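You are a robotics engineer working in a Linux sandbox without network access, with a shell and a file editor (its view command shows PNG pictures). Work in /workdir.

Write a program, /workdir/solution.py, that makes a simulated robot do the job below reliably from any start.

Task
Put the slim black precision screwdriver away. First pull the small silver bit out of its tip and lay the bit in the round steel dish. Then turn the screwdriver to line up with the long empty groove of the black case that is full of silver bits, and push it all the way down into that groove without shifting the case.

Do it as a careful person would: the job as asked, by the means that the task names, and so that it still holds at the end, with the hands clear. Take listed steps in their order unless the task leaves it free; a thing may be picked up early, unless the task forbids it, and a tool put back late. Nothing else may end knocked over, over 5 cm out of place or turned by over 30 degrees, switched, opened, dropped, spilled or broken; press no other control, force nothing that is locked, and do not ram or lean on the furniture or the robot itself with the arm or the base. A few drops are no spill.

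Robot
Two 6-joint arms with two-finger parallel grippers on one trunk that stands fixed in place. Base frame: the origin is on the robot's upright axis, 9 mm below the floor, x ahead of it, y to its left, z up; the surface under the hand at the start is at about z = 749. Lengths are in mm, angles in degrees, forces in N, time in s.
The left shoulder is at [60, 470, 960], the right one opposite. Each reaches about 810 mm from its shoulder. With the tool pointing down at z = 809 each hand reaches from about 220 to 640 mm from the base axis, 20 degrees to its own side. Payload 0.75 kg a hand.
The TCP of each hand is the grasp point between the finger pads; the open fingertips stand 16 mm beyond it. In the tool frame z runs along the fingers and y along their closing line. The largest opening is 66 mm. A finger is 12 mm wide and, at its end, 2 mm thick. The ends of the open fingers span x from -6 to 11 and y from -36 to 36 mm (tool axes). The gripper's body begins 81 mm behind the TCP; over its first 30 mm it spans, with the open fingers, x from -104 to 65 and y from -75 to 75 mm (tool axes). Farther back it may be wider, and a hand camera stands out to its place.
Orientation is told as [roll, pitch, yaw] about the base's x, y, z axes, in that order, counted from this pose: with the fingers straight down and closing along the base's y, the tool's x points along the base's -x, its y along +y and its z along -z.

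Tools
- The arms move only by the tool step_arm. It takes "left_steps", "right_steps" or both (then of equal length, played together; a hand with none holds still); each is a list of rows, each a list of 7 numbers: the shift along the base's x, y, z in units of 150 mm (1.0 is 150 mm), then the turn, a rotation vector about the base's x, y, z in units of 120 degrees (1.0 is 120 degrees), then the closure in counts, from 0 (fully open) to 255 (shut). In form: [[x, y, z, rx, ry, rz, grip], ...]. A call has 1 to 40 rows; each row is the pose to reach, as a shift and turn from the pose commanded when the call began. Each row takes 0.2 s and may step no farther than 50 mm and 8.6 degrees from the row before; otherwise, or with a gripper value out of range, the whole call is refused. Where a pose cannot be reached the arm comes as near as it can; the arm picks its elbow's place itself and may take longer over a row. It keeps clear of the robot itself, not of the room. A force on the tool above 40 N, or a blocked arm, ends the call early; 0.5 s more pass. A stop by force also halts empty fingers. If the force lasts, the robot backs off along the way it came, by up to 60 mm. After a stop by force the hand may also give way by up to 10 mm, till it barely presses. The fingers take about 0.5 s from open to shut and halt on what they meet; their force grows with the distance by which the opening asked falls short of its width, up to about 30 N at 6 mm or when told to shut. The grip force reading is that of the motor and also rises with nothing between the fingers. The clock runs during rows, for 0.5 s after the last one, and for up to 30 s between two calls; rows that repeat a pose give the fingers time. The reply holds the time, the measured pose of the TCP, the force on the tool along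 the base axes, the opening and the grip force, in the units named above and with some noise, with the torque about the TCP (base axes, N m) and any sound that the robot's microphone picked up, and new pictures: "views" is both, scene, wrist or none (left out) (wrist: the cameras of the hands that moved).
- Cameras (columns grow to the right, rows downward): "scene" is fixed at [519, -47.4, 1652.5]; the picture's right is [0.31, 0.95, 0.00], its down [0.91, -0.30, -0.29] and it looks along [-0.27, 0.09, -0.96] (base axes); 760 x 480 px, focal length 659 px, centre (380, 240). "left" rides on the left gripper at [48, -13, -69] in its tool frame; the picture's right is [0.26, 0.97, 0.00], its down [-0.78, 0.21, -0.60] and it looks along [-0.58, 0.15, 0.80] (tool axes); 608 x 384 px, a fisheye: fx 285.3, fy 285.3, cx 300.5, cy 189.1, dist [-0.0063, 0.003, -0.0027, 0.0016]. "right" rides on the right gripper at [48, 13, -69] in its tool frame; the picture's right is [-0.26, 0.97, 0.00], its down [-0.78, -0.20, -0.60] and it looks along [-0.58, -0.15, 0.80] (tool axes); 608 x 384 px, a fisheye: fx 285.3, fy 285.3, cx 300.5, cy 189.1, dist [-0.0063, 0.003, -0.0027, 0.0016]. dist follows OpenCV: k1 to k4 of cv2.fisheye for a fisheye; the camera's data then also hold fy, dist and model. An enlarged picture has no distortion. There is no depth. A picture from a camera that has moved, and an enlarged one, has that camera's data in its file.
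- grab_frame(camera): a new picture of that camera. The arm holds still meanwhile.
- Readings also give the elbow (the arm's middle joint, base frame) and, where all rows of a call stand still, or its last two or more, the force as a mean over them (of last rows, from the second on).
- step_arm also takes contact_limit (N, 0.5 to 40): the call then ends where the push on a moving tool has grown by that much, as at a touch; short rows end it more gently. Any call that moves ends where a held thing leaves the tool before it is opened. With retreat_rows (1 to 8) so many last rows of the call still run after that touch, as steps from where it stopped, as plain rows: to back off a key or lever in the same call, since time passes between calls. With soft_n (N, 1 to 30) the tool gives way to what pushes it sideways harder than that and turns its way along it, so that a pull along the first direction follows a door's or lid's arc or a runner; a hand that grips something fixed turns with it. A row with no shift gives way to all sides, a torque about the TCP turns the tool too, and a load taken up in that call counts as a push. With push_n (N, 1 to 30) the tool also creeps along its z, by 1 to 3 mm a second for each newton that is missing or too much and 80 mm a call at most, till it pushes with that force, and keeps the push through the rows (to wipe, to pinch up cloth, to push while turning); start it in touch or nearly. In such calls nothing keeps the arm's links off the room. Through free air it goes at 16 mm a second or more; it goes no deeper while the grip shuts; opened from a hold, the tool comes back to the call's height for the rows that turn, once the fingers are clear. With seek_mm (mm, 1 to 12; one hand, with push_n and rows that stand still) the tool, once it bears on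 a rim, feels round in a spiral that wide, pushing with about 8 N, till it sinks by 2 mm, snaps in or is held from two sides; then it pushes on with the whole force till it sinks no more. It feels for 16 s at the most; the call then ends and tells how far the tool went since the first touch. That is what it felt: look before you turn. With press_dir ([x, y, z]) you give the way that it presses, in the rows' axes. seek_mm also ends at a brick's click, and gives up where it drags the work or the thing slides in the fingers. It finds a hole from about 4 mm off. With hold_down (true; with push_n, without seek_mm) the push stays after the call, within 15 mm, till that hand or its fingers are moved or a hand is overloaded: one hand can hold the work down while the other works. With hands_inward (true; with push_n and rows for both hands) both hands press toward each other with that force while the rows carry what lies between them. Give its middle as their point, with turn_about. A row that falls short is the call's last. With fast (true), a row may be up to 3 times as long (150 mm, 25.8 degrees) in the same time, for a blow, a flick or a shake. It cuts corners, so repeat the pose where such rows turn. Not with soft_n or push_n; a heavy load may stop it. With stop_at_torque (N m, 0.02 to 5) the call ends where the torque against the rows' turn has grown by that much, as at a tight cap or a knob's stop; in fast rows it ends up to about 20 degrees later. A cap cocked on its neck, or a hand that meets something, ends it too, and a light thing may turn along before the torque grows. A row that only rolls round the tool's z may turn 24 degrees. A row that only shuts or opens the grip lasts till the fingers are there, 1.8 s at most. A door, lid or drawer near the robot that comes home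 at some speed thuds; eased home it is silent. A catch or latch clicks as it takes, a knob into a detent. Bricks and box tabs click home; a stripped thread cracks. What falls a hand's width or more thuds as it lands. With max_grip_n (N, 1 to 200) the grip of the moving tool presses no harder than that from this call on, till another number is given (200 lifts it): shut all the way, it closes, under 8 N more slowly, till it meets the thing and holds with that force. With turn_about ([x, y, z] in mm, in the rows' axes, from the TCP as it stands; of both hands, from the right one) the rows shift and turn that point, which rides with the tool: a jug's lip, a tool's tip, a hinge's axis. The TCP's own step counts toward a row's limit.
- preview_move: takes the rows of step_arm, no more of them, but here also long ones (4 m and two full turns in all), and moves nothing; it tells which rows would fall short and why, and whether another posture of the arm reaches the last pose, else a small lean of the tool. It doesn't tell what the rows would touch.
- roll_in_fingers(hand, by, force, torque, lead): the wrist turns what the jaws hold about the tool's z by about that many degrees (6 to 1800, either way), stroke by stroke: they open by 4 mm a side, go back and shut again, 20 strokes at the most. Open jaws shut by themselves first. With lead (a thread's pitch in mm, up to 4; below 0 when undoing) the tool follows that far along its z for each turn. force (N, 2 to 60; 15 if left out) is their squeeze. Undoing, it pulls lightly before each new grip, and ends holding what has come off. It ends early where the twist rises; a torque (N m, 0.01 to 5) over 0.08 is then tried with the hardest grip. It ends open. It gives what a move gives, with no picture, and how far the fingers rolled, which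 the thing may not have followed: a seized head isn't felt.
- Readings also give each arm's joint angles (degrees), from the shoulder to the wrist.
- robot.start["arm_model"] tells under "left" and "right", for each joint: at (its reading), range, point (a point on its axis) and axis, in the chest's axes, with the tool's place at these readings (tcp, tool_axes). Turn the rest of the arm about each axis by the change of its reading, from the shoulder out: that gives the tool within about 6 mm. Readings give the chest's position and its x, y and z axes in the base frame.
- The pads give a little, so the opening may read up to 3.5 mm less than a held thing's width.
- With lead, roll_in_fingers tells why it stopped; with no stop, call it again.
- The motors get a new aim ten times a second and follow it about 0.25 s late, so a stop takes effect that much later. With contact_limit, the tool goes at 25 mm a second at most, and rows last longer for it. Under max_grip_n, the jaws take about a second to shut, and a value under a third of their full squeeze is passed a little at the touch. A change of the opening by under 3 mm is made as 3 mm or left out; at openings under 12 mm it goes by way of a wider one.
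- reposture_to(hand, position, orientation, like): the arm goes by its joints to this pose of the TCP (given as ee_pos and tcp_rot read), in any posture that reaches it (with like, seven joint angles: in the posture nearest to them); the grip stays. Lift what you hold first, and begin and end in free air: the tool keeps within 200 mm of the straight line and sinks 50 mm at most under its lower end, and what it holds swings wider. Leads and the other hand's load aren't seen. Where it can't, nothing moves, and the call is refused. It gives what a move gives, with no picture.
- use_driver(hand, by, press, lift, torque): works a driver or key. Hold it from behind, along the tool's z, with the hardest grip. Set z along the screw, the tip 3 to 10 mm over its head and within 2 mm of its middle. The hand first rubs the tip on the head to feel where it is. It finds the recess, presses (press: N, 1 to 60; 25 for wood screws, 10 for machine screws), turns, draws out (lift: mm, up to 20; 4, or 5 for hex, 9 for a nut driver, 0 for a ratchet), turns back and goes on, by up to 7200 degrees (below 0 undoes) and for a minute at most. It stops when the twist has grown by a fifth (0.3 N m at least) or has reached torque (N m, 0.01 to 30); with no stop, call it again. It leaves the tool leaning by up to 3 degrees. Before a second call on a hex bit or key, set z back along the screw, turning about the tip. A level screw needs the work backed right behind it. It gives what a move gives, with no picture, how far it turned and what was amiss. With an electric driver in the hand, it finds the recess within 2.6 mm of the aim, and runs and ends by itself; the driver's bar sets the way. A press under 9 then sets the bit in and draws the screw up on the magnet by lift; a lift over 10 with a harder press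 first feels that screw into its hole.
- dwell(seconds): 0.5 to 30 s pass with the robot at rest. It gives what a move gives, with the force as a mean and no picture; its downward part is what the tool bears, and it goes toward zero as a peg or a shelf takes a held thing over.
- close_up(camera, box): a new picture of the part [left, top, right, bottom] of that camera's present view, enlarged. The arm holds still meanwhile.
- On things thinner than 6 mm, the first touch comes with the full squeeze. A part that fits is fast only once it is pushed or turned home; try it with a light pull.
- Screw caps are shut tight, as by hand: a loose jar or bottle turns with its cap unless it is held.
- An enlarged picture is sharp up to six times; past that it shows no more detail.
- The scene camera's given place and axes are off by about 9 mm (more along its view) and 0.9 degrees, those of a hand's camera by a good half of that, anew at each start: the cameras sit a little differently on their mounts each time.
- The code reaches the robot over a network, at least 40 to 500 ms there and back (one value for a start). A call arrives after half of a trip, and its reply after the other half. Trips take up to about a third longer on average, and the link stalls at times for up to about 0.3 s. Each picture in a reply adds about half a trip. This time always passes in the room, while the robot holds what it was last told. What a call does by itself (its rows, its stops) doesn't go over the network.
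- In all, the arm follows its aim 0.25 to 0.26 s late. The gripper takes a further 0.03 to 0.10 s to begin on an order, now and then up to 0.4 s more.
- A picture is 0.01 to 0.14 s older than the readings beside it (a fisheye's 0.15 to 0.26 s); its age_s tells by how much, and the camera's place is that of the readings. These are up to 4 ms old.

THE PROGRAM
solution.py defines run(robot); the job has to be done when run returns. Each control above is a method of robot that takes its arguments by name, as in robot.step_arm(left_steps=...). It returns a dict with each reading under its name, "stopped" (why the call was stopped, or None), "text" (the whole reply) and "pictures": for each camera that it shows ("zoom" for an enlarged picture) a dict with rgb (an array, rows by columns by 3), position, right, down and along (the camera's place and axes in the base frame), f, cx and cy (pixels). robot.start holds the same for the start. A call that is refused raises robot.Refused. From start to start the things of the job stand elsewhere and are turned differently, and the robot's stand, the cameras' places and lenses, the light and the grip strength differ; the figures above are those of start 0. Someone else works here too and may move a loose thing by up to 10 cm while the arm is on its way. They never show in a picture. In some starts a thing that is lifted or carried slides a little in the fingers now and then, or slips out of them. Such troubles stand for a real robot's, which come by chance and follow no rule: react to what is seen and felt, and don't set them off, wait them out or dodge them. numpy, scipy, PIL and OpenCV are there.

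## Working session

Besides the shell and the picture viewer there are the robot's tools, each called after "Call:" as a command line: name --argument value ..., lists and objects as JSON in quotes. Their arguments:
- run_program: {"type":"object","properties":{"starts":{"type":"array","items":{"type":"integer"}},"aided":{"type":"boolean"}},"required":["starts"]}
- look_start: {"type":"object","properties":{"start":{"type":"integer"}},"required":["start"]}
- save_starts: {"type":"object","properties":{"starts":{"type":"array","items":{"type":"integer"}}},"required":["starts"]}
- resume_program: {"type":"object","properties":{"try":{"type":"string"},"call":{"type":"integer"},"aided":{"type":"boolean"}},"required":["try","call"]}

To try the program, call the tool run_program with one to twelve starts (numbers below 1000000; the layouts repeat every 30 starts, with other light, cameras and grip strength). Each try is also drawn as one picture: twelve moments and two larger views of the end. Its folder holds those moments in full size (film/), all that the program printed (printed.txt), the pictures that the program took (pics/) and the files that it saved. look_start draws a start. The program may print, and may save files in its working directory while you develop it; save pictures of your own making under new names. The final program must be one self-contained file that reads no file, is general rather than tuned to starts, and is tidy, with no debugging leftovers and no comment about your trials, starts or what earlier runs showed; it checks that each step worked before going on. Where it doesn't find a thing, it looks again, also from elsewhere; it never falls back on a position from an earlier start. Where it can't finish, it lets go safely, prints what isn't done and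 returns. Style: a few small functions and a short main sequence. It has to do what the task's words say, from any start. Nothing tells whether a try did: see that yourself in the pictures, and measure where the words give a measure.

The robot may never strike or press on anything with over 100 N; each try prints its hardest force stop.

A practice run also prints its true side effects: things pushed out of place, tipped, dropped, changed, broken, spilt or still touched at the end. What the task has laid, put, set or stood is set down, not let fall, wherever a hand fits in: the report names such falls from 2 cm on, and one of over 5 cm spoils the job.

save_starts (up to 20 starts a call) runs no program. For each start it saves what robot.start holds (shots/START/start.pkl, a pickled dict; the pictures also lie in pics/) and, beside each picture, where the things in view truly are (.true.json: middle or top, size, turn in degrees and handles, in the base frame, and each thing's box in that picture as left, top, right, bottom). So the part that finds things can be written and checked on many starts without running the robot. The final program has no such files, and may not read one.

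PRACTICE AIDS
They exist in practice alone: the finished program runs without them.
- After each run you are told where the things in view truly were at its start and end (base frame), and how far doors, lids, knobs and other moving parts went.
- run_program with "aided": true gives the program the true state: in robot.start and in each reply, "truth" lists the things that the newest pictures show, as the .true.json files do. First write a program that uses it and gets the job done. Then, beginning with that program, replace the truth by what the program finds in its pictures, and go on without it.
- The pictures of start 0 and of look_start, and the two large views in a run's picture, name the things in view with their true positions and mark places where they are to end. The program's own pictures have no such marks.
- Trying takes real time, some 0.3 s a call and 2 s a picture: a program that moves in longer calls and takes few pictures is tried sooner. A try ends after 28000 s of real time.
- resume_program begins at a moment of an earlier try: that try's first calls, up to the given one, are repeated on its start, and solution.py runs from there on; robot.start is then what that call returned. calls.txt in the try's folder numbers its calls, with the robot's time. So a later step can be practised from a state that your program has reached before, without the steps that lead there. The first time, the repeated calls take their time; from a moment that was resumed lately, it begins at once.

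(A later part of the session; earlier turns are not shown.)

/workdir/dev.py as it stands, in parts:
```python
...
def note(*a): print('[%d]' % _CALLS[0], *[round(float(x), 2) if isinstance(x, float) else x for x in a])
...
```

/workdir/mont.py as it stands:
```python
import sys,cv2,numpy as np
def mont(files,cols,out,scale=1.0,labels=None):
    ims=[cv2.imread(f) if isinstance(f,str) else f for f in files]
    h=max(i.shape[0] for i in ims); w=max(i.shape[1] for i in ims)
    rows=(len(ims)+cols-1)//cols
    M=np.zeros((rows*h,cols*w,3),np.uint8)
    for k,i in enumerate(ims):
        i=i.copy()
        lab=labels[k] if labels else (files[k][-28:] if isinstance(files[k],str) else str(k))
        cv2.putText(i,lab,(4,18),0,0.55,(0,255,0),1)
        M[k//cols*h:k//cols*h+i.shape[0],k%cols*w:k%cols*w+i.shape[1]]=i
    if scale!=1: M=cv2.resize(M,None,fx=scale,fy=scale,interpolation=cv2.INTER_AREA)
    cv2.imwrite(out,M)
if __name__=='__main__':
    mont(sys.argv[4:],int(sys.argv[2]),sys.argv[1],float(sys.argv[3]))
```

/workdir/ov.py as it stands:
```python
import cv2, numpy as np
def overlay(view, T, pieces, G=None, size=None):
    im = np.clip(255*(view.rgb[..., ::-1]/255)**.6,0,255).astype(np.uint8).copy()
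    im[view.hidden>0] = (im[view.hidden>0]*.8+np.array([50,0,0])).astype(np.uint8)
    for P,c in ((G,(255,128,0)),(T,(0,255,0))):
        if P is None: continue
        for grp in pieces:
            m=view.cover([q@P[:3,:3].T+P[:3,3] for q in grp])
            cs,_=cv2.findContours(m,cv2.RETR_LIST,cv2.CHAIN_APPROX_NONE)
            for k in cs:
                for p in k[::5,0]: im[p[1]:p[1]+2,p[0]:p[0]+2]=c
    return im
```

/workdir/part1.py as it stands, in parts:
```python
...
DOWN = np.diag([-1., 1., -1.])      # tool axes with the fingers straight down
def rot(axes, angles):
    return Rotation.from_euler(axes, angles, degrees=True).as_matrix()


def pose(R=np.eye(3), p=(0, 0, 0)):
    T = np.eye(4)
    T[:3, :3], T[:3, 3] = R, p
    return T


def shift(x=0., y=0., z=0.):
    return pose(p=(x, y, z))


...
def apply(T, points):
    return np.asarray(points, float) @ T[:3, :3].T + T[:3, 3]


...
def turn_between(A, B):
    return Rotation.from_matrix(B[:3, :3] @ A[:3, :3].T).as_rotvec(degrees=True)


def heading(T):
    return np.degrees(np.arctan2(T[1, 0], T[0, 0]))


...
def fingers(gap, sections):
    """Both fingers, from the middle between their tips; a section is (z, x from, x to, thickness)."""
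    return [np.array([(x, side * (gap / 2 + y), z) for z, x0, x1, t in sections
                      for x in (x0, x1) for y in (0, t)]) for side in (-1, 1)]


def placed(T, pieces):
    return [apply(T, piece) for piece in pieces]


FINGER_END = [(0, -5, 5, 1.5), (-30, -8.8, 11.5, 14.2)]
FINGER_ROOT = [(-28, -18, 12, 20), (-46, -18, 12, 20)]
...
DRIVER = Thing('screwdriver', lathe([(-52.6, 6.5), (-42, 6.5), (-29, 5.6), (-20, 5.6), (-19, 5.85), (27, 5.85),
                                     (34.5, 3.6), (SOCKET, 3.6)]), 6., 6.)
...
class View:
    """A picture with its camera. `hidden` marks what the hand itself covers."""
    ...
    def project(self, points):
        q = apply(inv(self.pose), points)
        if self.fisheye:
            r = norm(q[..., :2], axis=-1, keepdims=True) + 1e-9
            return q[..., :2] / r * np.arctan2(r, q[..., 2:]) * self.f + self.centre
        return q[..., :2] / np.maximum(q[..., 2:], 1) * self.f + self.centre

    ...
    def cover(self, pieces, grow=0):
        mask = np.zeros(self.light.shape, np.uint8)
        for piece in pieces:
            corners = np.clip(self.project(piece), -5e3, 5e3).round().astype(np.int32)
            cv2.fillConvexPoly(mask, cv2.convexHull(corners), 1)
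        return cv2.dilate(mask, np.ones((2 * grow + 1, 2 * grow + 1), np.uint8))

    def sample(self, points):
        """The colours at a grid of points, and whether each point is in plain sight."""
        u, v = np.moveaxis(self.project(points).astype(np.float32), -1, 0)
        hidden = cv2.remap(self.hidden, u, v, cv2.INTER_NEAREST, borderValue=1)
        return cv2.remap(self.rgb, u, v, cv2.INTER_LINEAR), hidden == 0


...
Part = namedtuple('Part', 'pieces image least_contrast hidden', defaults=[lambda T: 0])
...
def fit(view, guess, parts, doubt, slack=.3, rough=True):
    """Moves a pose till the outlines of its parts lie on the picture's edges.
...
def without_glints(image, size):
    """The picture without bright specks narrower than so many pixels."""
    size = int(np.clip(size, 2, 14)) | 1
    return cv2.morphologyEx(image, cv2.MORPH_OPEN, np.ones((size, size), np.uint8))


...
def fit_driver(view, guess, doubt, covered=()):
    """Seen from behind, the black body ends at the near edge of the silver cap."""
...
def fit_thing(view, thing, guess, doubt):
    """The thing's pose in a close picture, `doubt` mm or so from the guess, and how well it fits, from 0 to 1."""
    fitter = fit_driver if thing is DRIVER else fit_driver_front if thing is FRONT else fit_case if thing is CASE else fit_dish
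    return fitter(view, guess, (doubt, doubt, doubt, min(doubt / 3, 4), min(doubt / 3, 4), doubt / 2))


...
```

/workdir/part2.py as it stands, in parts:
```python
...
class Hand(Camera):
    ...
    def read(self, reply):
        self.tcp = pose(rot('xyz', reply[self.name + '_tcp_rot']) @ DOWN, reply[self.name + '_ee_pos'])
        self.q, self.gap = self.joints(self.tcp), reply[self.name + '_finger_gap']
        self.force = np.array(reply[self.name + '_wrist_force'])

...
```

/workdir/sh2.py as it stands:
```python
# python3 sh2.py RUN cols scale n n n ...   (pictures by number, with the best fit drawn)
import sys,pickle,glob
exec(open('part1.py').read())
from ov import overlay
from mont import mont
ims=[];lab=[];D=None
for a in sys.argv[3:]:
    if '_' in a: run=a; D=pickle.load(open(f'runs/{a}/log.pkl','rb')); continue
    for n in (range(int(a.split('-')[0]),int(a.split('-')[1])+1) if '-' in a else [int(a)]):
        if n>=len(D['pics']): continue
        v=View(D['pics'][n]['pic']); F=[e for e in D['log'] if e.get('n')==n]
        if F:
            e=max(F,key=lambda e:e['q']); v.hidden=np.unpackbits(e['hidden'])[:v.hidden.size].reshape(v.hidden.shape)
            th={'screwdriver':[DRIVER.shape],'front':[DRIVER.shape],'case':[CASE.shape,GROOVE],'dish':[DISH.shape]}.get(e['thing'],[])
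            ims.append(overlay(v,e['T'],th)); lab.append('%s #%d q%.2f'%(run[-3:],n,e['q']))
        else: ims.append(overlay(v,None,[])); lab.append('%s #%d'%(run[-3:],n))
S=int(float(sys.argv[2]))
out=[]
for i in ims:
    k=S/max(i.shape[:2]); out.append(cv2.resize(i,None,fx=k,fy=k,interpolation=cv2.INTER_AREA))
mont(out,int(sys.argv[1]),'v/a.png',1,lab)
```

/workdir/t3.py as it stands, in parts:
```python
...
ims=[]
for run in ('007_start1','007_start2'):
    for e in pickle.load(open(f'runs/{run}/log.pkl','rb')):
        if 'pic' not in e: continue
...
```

View /workdir/v/a.png

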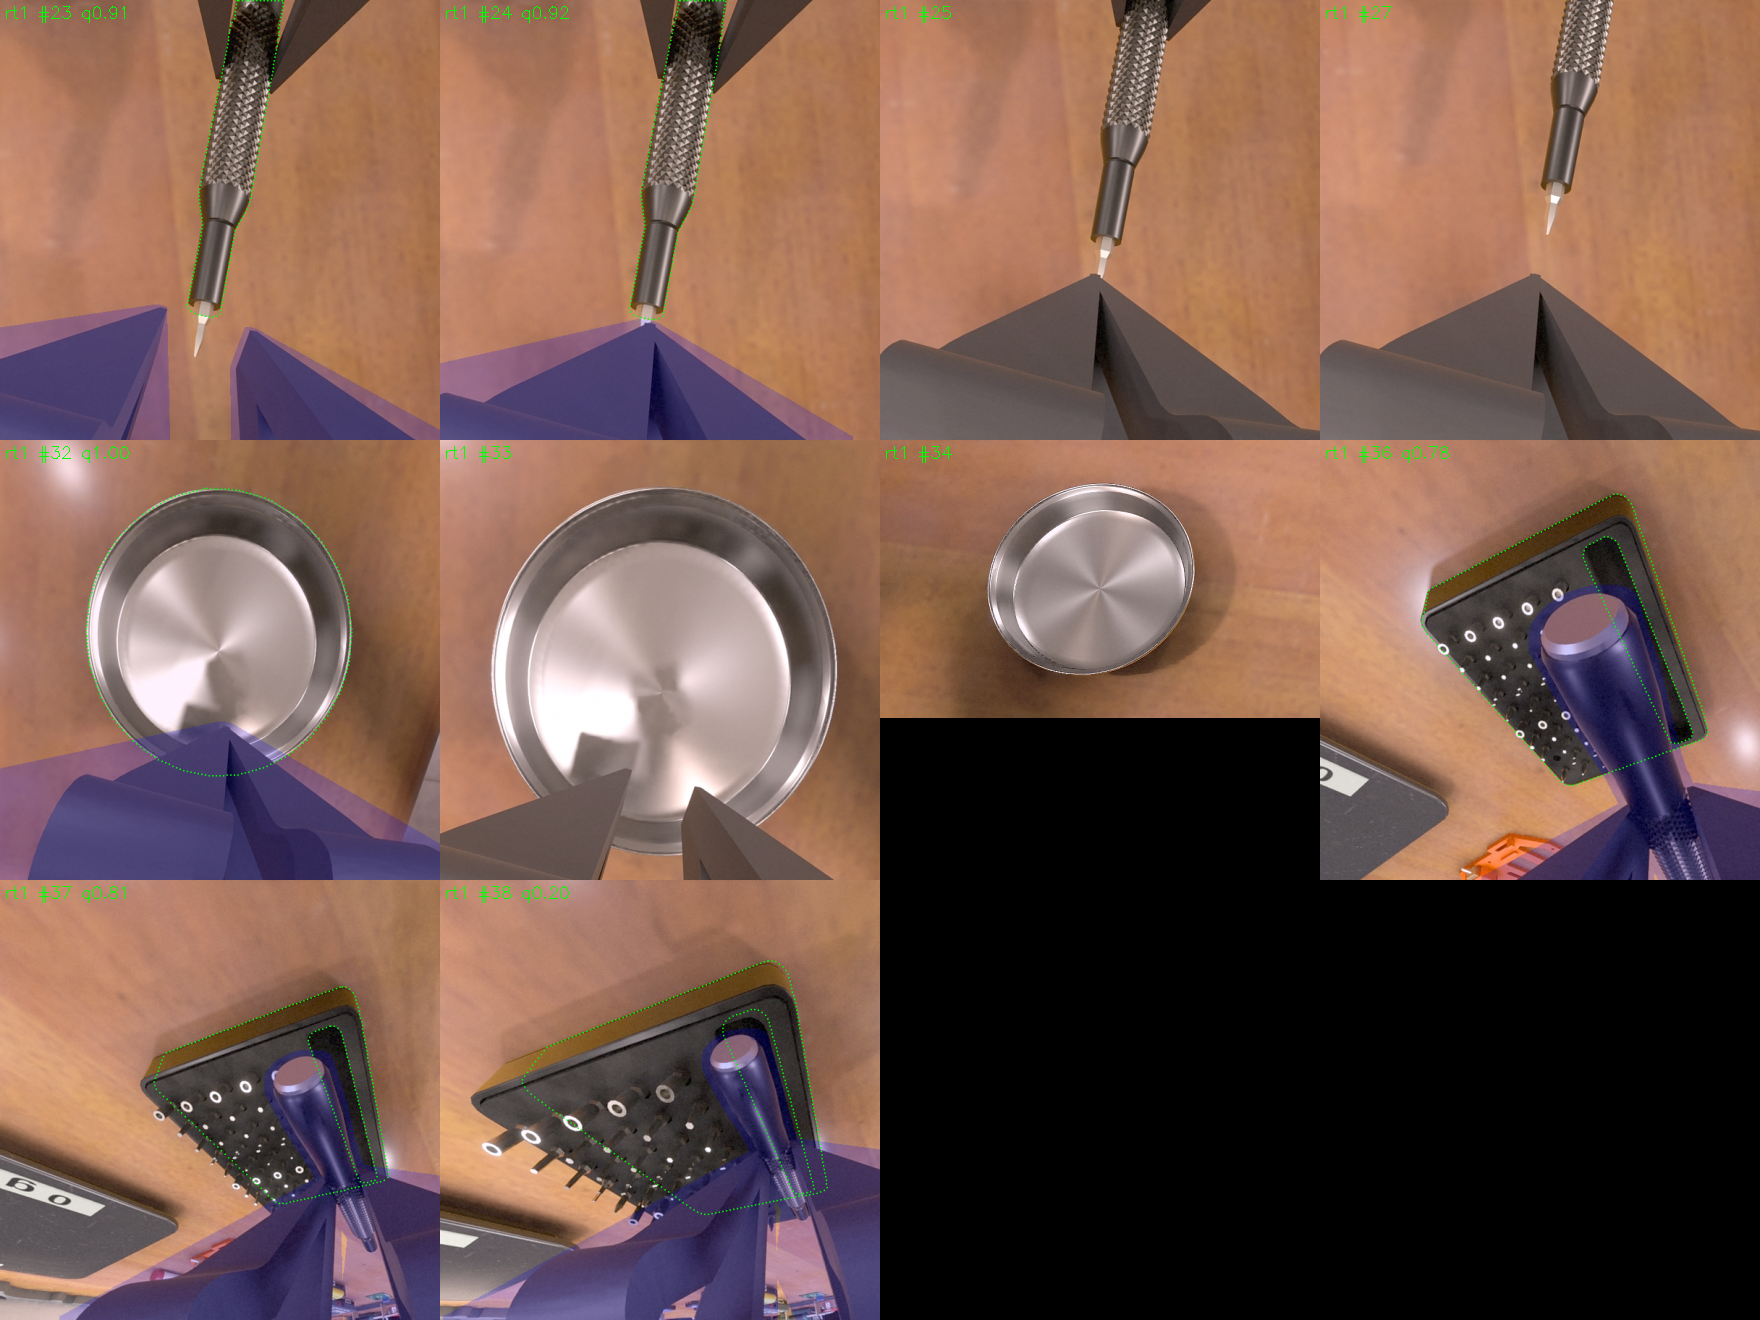

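```bash
cd /workdir && cat > x1.py <<'EOF'
def run(robot):
    def go(rows, **k):
        r = robot.step_arm(left_steps=rows, **k)
        note(r['time_s'], r['left_ee_pos'], r['left_tcp_rot'], r['left_wrist_force'], r['left_finger_gap'], r['left_grip_force'], r['right_ee_pos'])
        return r
    def pic():
        View(robot.close_up(camera='left', box=[250, 90, 350, 190]).get('pictures')['zoom'])
        View(robot.close_up(camera='right', box=[270, 200, 370, 300]).get('pictures')['zoom'])
    pic()
    View(robot.close_up(camera='left', box=[220, 0, 400, 180]).get('pictures')['zoom'])
    for g in (235, 245, 255):
        go([[0, 0, 0, 0, 0, 0, g]] * 6)
    pic()
    for k in range(2):
        go([[0, 0, 0, 0, 0, 0, 200]] * 4)
        go([[-.6/150, -1.5/150, -3/150, 0, 0, 0, 200]] * 4)
        go([[0, 0, 0, 0, 0, 0, 255]] * 6)
        pic()
EOF
cat part1.py part2.py part3.py x1.py dev.py > solution.py
```

```text
(no output)
```

Call:
resume_program --try "013_start1" --call 47

```text
start 1: the program ran to its end; ended at 91 s after 18 calls; force stops 0; side effects: driver is still touched; driver/cap is still touched; picture: runs/014_start1/film.png
truly, at the start (base frame, mm): precision screwdriver middle [478.0, 7.0, 744.0], turned 3.0 degrees; steel parts dish middle [342.0, 250.0, 752.0], turned 93.0 degrees; bit case groove top [380.0, -135.0, 744.0], turned 163.0 degrees; nut socket bit middle [385.0, -191.0, 758.0], turned 163.0 degrees; nut socket bit middle [399.0, -195.0, 758.0], turned 163.0 degrees; thick hex bit middle [388.0, -181.0, 758.0], turned 163.0 degrees; nut socket bit middle [413.0, -199.0, 758.0], turned 163.0 degrees; thick hex bit middle [402.0, -185.0, 758.0], turned 163.0 degrees; thin hex bit middle [391.0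, -170.0, 758.0], turned 163.0 degrees; thin hex bit middle [405.0, -174.0, 758.0], turned 163.0 degrees; nut socket bit middle [427.0, -204.0, 758.0], turned 163.0 degrees; flat-tip bit middle [394.0, -160.0, 758.0], turned 163.0 degrees; thick hex bit middle [416.0, -189.0, 758.0], turned 163.0 degrees; nut socket bit middle [401.0, -139.0, 758.0], turned 163.0 degrees; pointed bit middle [398.0, -149.0, 758.0], turned 163.0 degrees; nut socket bit middle [415.0, -143.0, 758.0], turned 163.0 degrees
truly, at the end (base frame, mm): precision screwdriver middle [342.0, 23.0, 816.0], turned -128.0 degrees; steel parts dish middle [342.0, 250.0, 752.0], turned 93.0 degrees; bit case groove top [380.0, -135.0, 744.0], turned 163.0 degrees; cross-head bit middle [360.0, 77.0, 816.0], turned -132.0 degrees; pointed bit middle [414.0, -97.0, 758.0], turned 163.0 degrees; thick hex bit middle [404.0, -128.0, 758.0], turned 163.0 degrees; nut socket bit middle [401.0, -139.0, 758.0], turned 163.0 degrees; thick hex bit middle [418.0, -133.0, 758.0], turned 163.0 degrees; pointed bit middle [398.0, -149.0, 758.0], turned 163.0 degrees; nut socket bit middle [415.0, -143.0, 758.0], turned 163.0 degrees; flat-tip bit middle [394.0, -160.0, 758.0], turned 163.0 degrees; pointed bit middle [412.0, -154.0, 758.0], turned 163.0 degrees; bit case middle [414.0, -146.0, 747.0], turned 163.0 degrees; nut socket bit middle [429.0, -147.0, 758.0], turned 163.0 degrees; thin hex bit middle [391.0, -170.0, 758.0], turned 163.0 degrees; pointed bit middle [425.0, -158.0, 758.0], turned 163.0 degrees
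[4] 73.7 [363.7, 94.0, 832.2] [-0.2, 39.4, 68.1] [-5.2, 5.9, 4.1] 4.6 0.0 [337.0, 14.0, 827.8]
[5] 75.7 [364.0, 94.0, 831.9] [-0.2, 39.3, 68.2] [-12.8, 9.1, 2.7] 2.0 0.1 [337.0, 14.0, 827.8]
[6] 77.5 [364.2, 93.5, 832.3] [-0.4, 39.5, 68.0] [-9.0, 6.7, 3.7] 0.0 25.5 [336.8, 14.0, 827.7]
[9] 80.0 [364.2, 93.5, 832.3] [-0.5, 39.5, 67.9] [1.6, -1.7, 0.0] 14.0 0.0 [336.8, 14.0, 827.7]
[10] 81.4 [362.9, 93.2, 830.1] [-0.1, 39.4, 67.9] [-11.6, 11.1, 3.9] 14.0 0.0 [336.8, 14.0, 827.7]
[11] 83.4 [362.8, 92.7, 829.6] [-0.1, 39.6, 68.0] [-12.3, 9.5, 5.3] 0.0 25.7 [336.6, 13.9, 827.6]
[14] 86.7 [362.2, 92.7, 829.3] [0.0, 39.6, 67.9] [1.6, -0.8, 0.7] 14.0 0.1 [336.6, 13.9, 827.6]
[15] 88.1 [362.6, 90.9, 827.0] [-0.5, 39.3, 67.9] [-7.8, 8.1, 5.4] 14.0 0.1 [336.6, 13.9, 827.6]
[16] 90.2 [362.6, 90.7, 826.7] [-0.6, 39.4, 67.6] [-9.2, 8.1, 5.0] 1.7 32.9 [336.7, 13.6, 827.4]
```

```bash
cd /workdir && python3 sh2.py 4 460 014_start1 2 0 3 5 7 1 6 8
```

```text
(no output)
```

View /workdir/v/a.png

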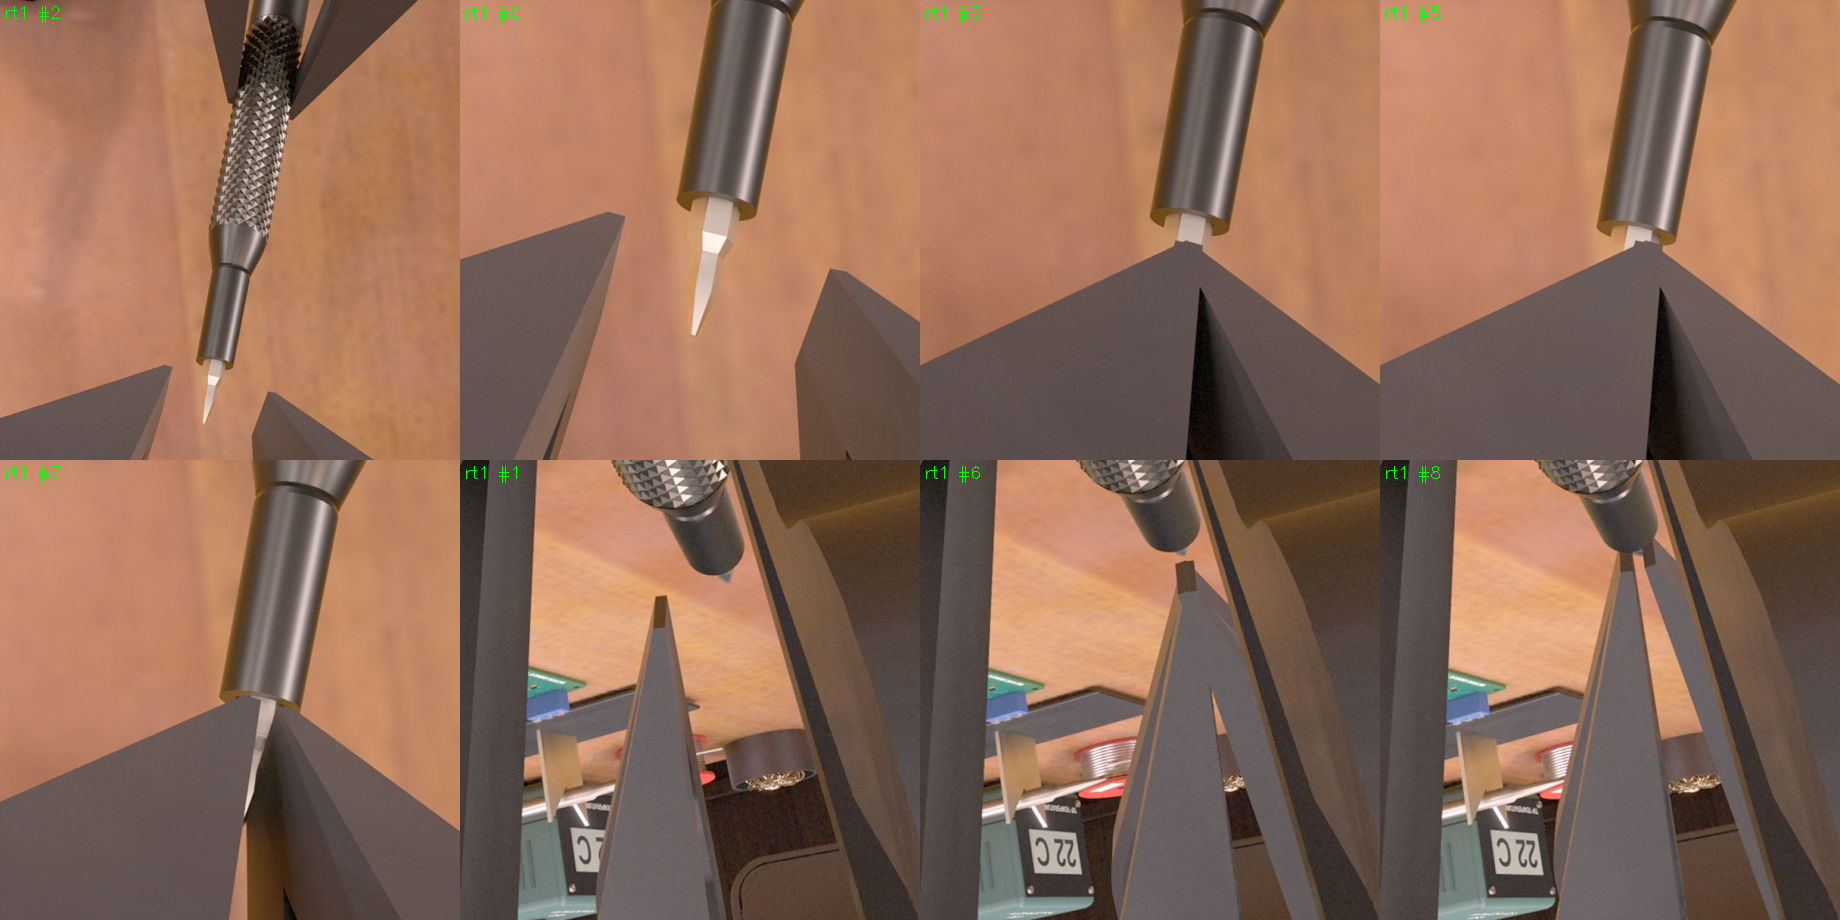

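```bash
cd /workdir && cat > t5.py <<'EOF'
exec(open('part1.py').read())
import pickle
from ov import overlay
from mont import mont
np.set_printoptions(precision=2,suppress=True,linewidth=170)
D=pickle.load(open('runs/013_start1/log.pkl','rb')); C={e['call']:e['r'] for e in D['log'] if 'call' in e}
ims=[]
for n in (20,21,23):
    v=View(D['pics'][n]['pic']); e=[e for e in D['log'] if e.get('n')==n][0]; v.hidden=np.unpackbits(e['hidden'])[:v.hidden.size].reshape(v.hidden.shape)
    T=e['T']; print(n,v.f,apply(inv(T),v.pose[:3,3]),turn_between(np.eye(4),rot('z',-heading(T))@T[:3,:3]))
    # rectify on the plane through the axis that faces the camera
    c=apply(inv(T),v.pose[:3,3]); w=np.cross([1,0,0],c); w/=norm(w)
    S,W=np.meshgrid(np.arange(-60,72,.1),np.arange(-10,10,.1))
    rgb,_=v.sample(apply(T,S[...,None]*[1,0,0]+W[...,None]*w))
    im=np.clip(255*(rgb[...,::-1]/255)**.6,0,255).astype(np.uint8).copy()
    prof=[(-52.6, 6.5), (-42, 6.5), (-29, 5.6), (-20, 5.6), (-19, 5.85), (27, 5.85),(34.5, 3.6), (54, 3.6)]
    for x in np.arange(-52,54,1.):
        r=np.interp(x,*zip(*prof))
        for s in (-1,1): cv2.circle(im,(int((x+60)*10),int(round((s*r+10)*10))),1,(0,255,0),-1)
    for x in range(-50,70,10): cv2.line(im,((x+60)*10,0),((x+60)*10,12),(255,255,0),1)
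    ims.append(im)
cv2.imwrite('v/a.png',np.vstack(ims))
EOF
python3 t5.py; grep -n "True\|False" runs/013_start1/printed.txt; grep "#20\|#19" runs/013_start1/printed.txt
```

```text
20 924.7 [166.27  -5.07 142.43] [-0.   -7.61 -0.  ]
21 844.1 [122.25 -12.66 119.41] [-0.   -8.75  0.  ]
23 694.7 [ 95.94 -14.26  99.56] [ 0.   -8.29  0.  ]
14:[11] True [-3.5  3.4 25.9] 547.79
15:[15] True [ 3.9  0.7 16.6] 559.19
   #19 in hand
   #20 front d15 q0.93 [331.3  26.5 803. ] [ -7.    3.4 -13.5] [ 6.  -1.9 -6.8]
```

View /workdir/v/a.png

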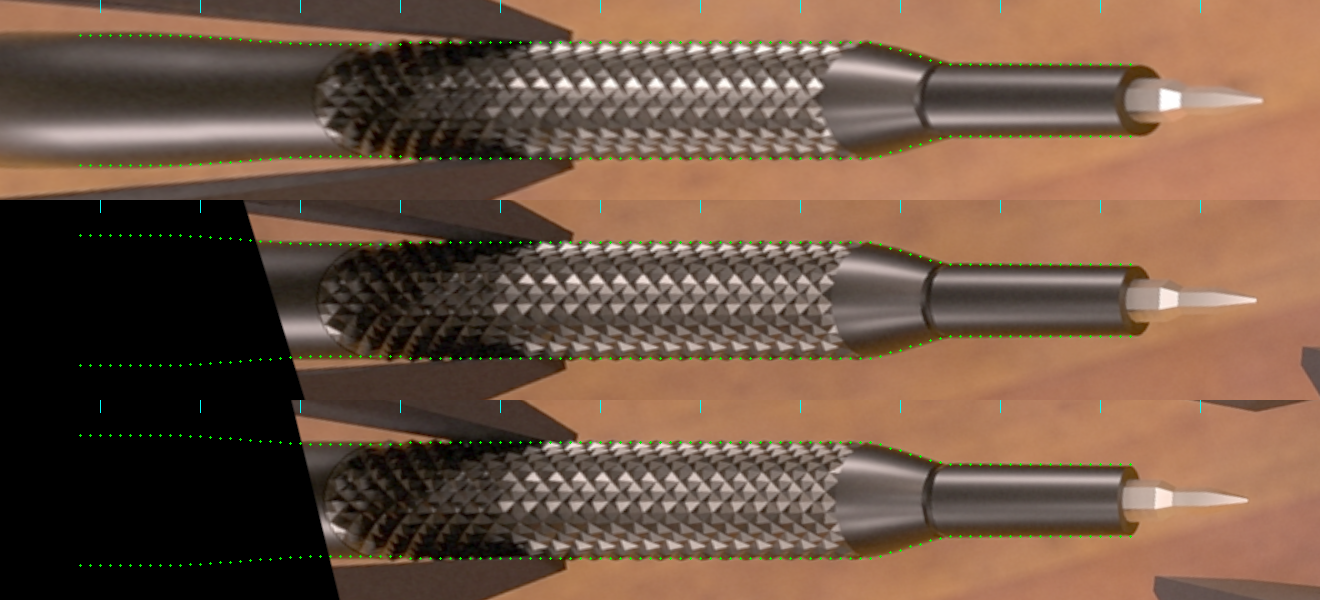

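```bash
cd /workdir && cat > t6.py <<'EOF'
exec(open('part1.py').read())
import pickle
np.set_printoptions(precision=2,suppress=True,linewidth=170)
D=pickle.load(open('runs/014_start1/log.pkl','rb'))
v=View(D['pics'][0]['pic']); print(v.f,v.centre)
tcp=pose(rot('xyz',[0.2,39.3,68.4])@DOWN,[363.6,94.8,831.7]); print('mount',(inv(tcp)@v.pose)[:3,3])
T=tcp@shift(-3.5,3.4,25.9)
print('corners',v.project(apply(T,[(5,-9.15,0),(5,9.15,0),(5,-10.65,0),(5,10.65,0)])), 'seen',np.array([(625-460,216),(832-460,269),(610-460,212),(845-460,273)])*608/460)
print('depth',apply(inv(v.pose)@T,[(5,0,0)]))
for gap in (17.3,17.8,18.3,18.8):
    ends,roots=fingers(gap,FINGER_END),fingers(gap,FINGER_ROOT)
    F,sh=fit(v,T,[Part(ends,without_glints(v.light,5),.03,lambda T:v.cover(placed(T,roots),2))],(3,3,6,.1,.1,.1))
    print(gap,(inv(tcp)@F)[:3,3],sh)
# neck width
g=cv2.GaussianBlur(v.rgb,(0,0),.8)
for row in (60,120,180,240):
    d=np.sqrt((gaussian_filter1d(g[row-2:row+3].mean(0),1,axis=0,order=1)**2).sum(1)); c=int(390-row*.19)
    a=c-75+d[c-75:c-35].argmax(); b=c+30+d[c+30:c+75].argmax(); print(row,a,b,(b-a)*np.cos(np.arctan(.19)))
EOF
python3 t6.py; python3 - <<'EOF'
import json,glob,collections
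c=collections.Counter()
for f in glob.glob('/workdir/shots/*/pics/000_scene.true.json'):
    for t in json.load(open(f))['things']:
        if t['name'] in('precision screwdriver','steel parts dish'): c[(t['name'][:5],tuple(t['size']))]+=1
print(sorted(c.items()))
EOF
```

```text
1644.2 [306.3 602.1]
mount [ 47.59 -11.5  -69.25]
corners [[208.35 289.19]
 [483.71 355.44]
 [185.13 283.6 ]
 [505.64 360.72]] seen [[218.09 285.5 ]
 [491.69 355.55]
 [198.26 280.21]
 [508.87 360.83]]
depth [[  2.66 -17.88 105.23]]
17.3 [-0.42  2.65 19.89] [0.77]
17.8 [-1.6   3.03 22.36] [0.87]
18.3 [-2.74  3.4  24.77] [0.87]
18.8 [-3.83  3.72 27.01] [0.88]
60 322 434 110.03153859055926
120 311 423 110.03153859055926
180 301 411 108.06668968715643
240 290 400 108.06668968715643
[(('preci', (13.0, 13.0, 108.0)), 40), (('steel', (102.0, 100.0, 28.0)), 1), (('steel', (103.0, 100.0, 28.0)), 2), (('steel', (103.0, 100.0, 29.0)), 4), (('steel', (103.0, 101.0, 28.0)), 1), (('steel', (104.0, 102.0, 28.0)), 1), (('steel', (104.0, 102.0, 29.0)), 4), (('steel', (105.0, 103.0, 28.0)), 1), (('steel', (105.0, 103.0, 29.0)), 2), (('steel', (105.0, 103.0, 30.0)), 3), (('steel', (106.0, 103.0, 30.0)), 2), (('steel', (106.0, 104.0, 28.0)), 3), (('steel', (107.0, 104.0, 29.0)), 4), (('steel', (107.0, 104.0, 30.0)), 4), (('steel', (108.0, 105.0, 28.0)), 1), (('steel', (108.0, 105.0, 29.0)), 1), (('steel', (108.0, 105.0, 30.0)), 1), (('steel', (108.0, 106.0, 28.0)), 1), (('steel', (109.0, 106.0, 28.0)), 1), (('steel', (109.0, 106.0, 29.0)), 1), (('steel', (109.0, 106.0, 30.0)), 1), (('steel', (110.0, 107.0, 29.0)), 1)]
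```

```bash
cd /workdir && cat > t7.py <<'EOF'
exec(open('part1.py').read())
import pickle
np.set_printoptions(precision=2,suppress=True,linewidth=170)
prof=[(-52.6, 6.5), (-42, 6.5), (-29, 5.6), (-20, 5.6), (-19, 5.85), (27, 5.85),(34.5, 3.6), (54, 3.6)]
ims=[]
def strip(v,T,label):
    c=apply(inv(T),v.pose[:3,3]); w=np.cross([1,0,0],c); w/=norm(w)
    S,W=np.meshgrid(np.arange(-62,72,1/12),np.arange(-8.5,8.5,1/12))
    rgb,_=v.sample(apply(T,S[...,None]*[1,0,0]+W[...,None]*w))
    im=np.clip(255*(rgb[...,::-1]/255)**.55,0,255).astype(np.uint8).copy()
    for x in np.arange(-52,54.1,2.):
        r=np.interp(x,*zip(*prof))
        for s in (-1,1): cv2.circle(im,(int((x+62)*12),int(round((s*r+8.5)*12))),1,(0,255,0),-1)
    for x in list(range(-50,70,10))+[-54,54,66]: cv2.line(im,((x+62)*12,0),((x+62)*12,14 if x%10==0 else 90),(255,255,0),1)
    cv2.putText(im,label+' cam '+str(c.round()),(4,195),0,.5,(0,255,0),1); ims.append(im)
for run,z in (('012_start1',743.7),('012_start3',736)):
    D=pickle.load(open(f'runs/{run}/log.pkl','rb')); v=View(D['pics'][4]['pic']); e=max([e for e in D['log'] if e.get('n')==4],key=lambda e:e['q'])
    ec=max([e for e in D['log'] if e.get('n')==6],key=lambda e:e['q']); z=ec['T'][2,3]+6.5
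    T=e['T']; ray=T[:3,3]-v.pose[:3,3]; G=pose(rot('z',heading(T)),T[:3,3]+ray*(z-T[2,3])/ray[2])
    T,q=fit_driver(v,G,(2,2,.01,.01,.01,1)); strip(v,T,run)
for run in ('007_start1','007_start2'):
    for e in pickle.load(open(f'runs/{run}/log.pkl','rb')):
        if e['tag']=='scene': d={t['name']:t for t in e['truth']}['precision screwdriver']
        if e['tag'] in(('d0','d1') if run[-1]=='1' else ('d2',)):
            v=View(e['pic']); T,q=fit_thing(v,DRIVER,pose(rot('z',d['yaw']),d['centre']),15); strip(v,T,run+e['tag']+' slope %.1f'%np.degrees(np.arcsin(T[2,0])))
cv2.imwrite('v/a.png',np.vstack(ims))
EOF
python3 t7.py && echo ok
```

```text
ok
```

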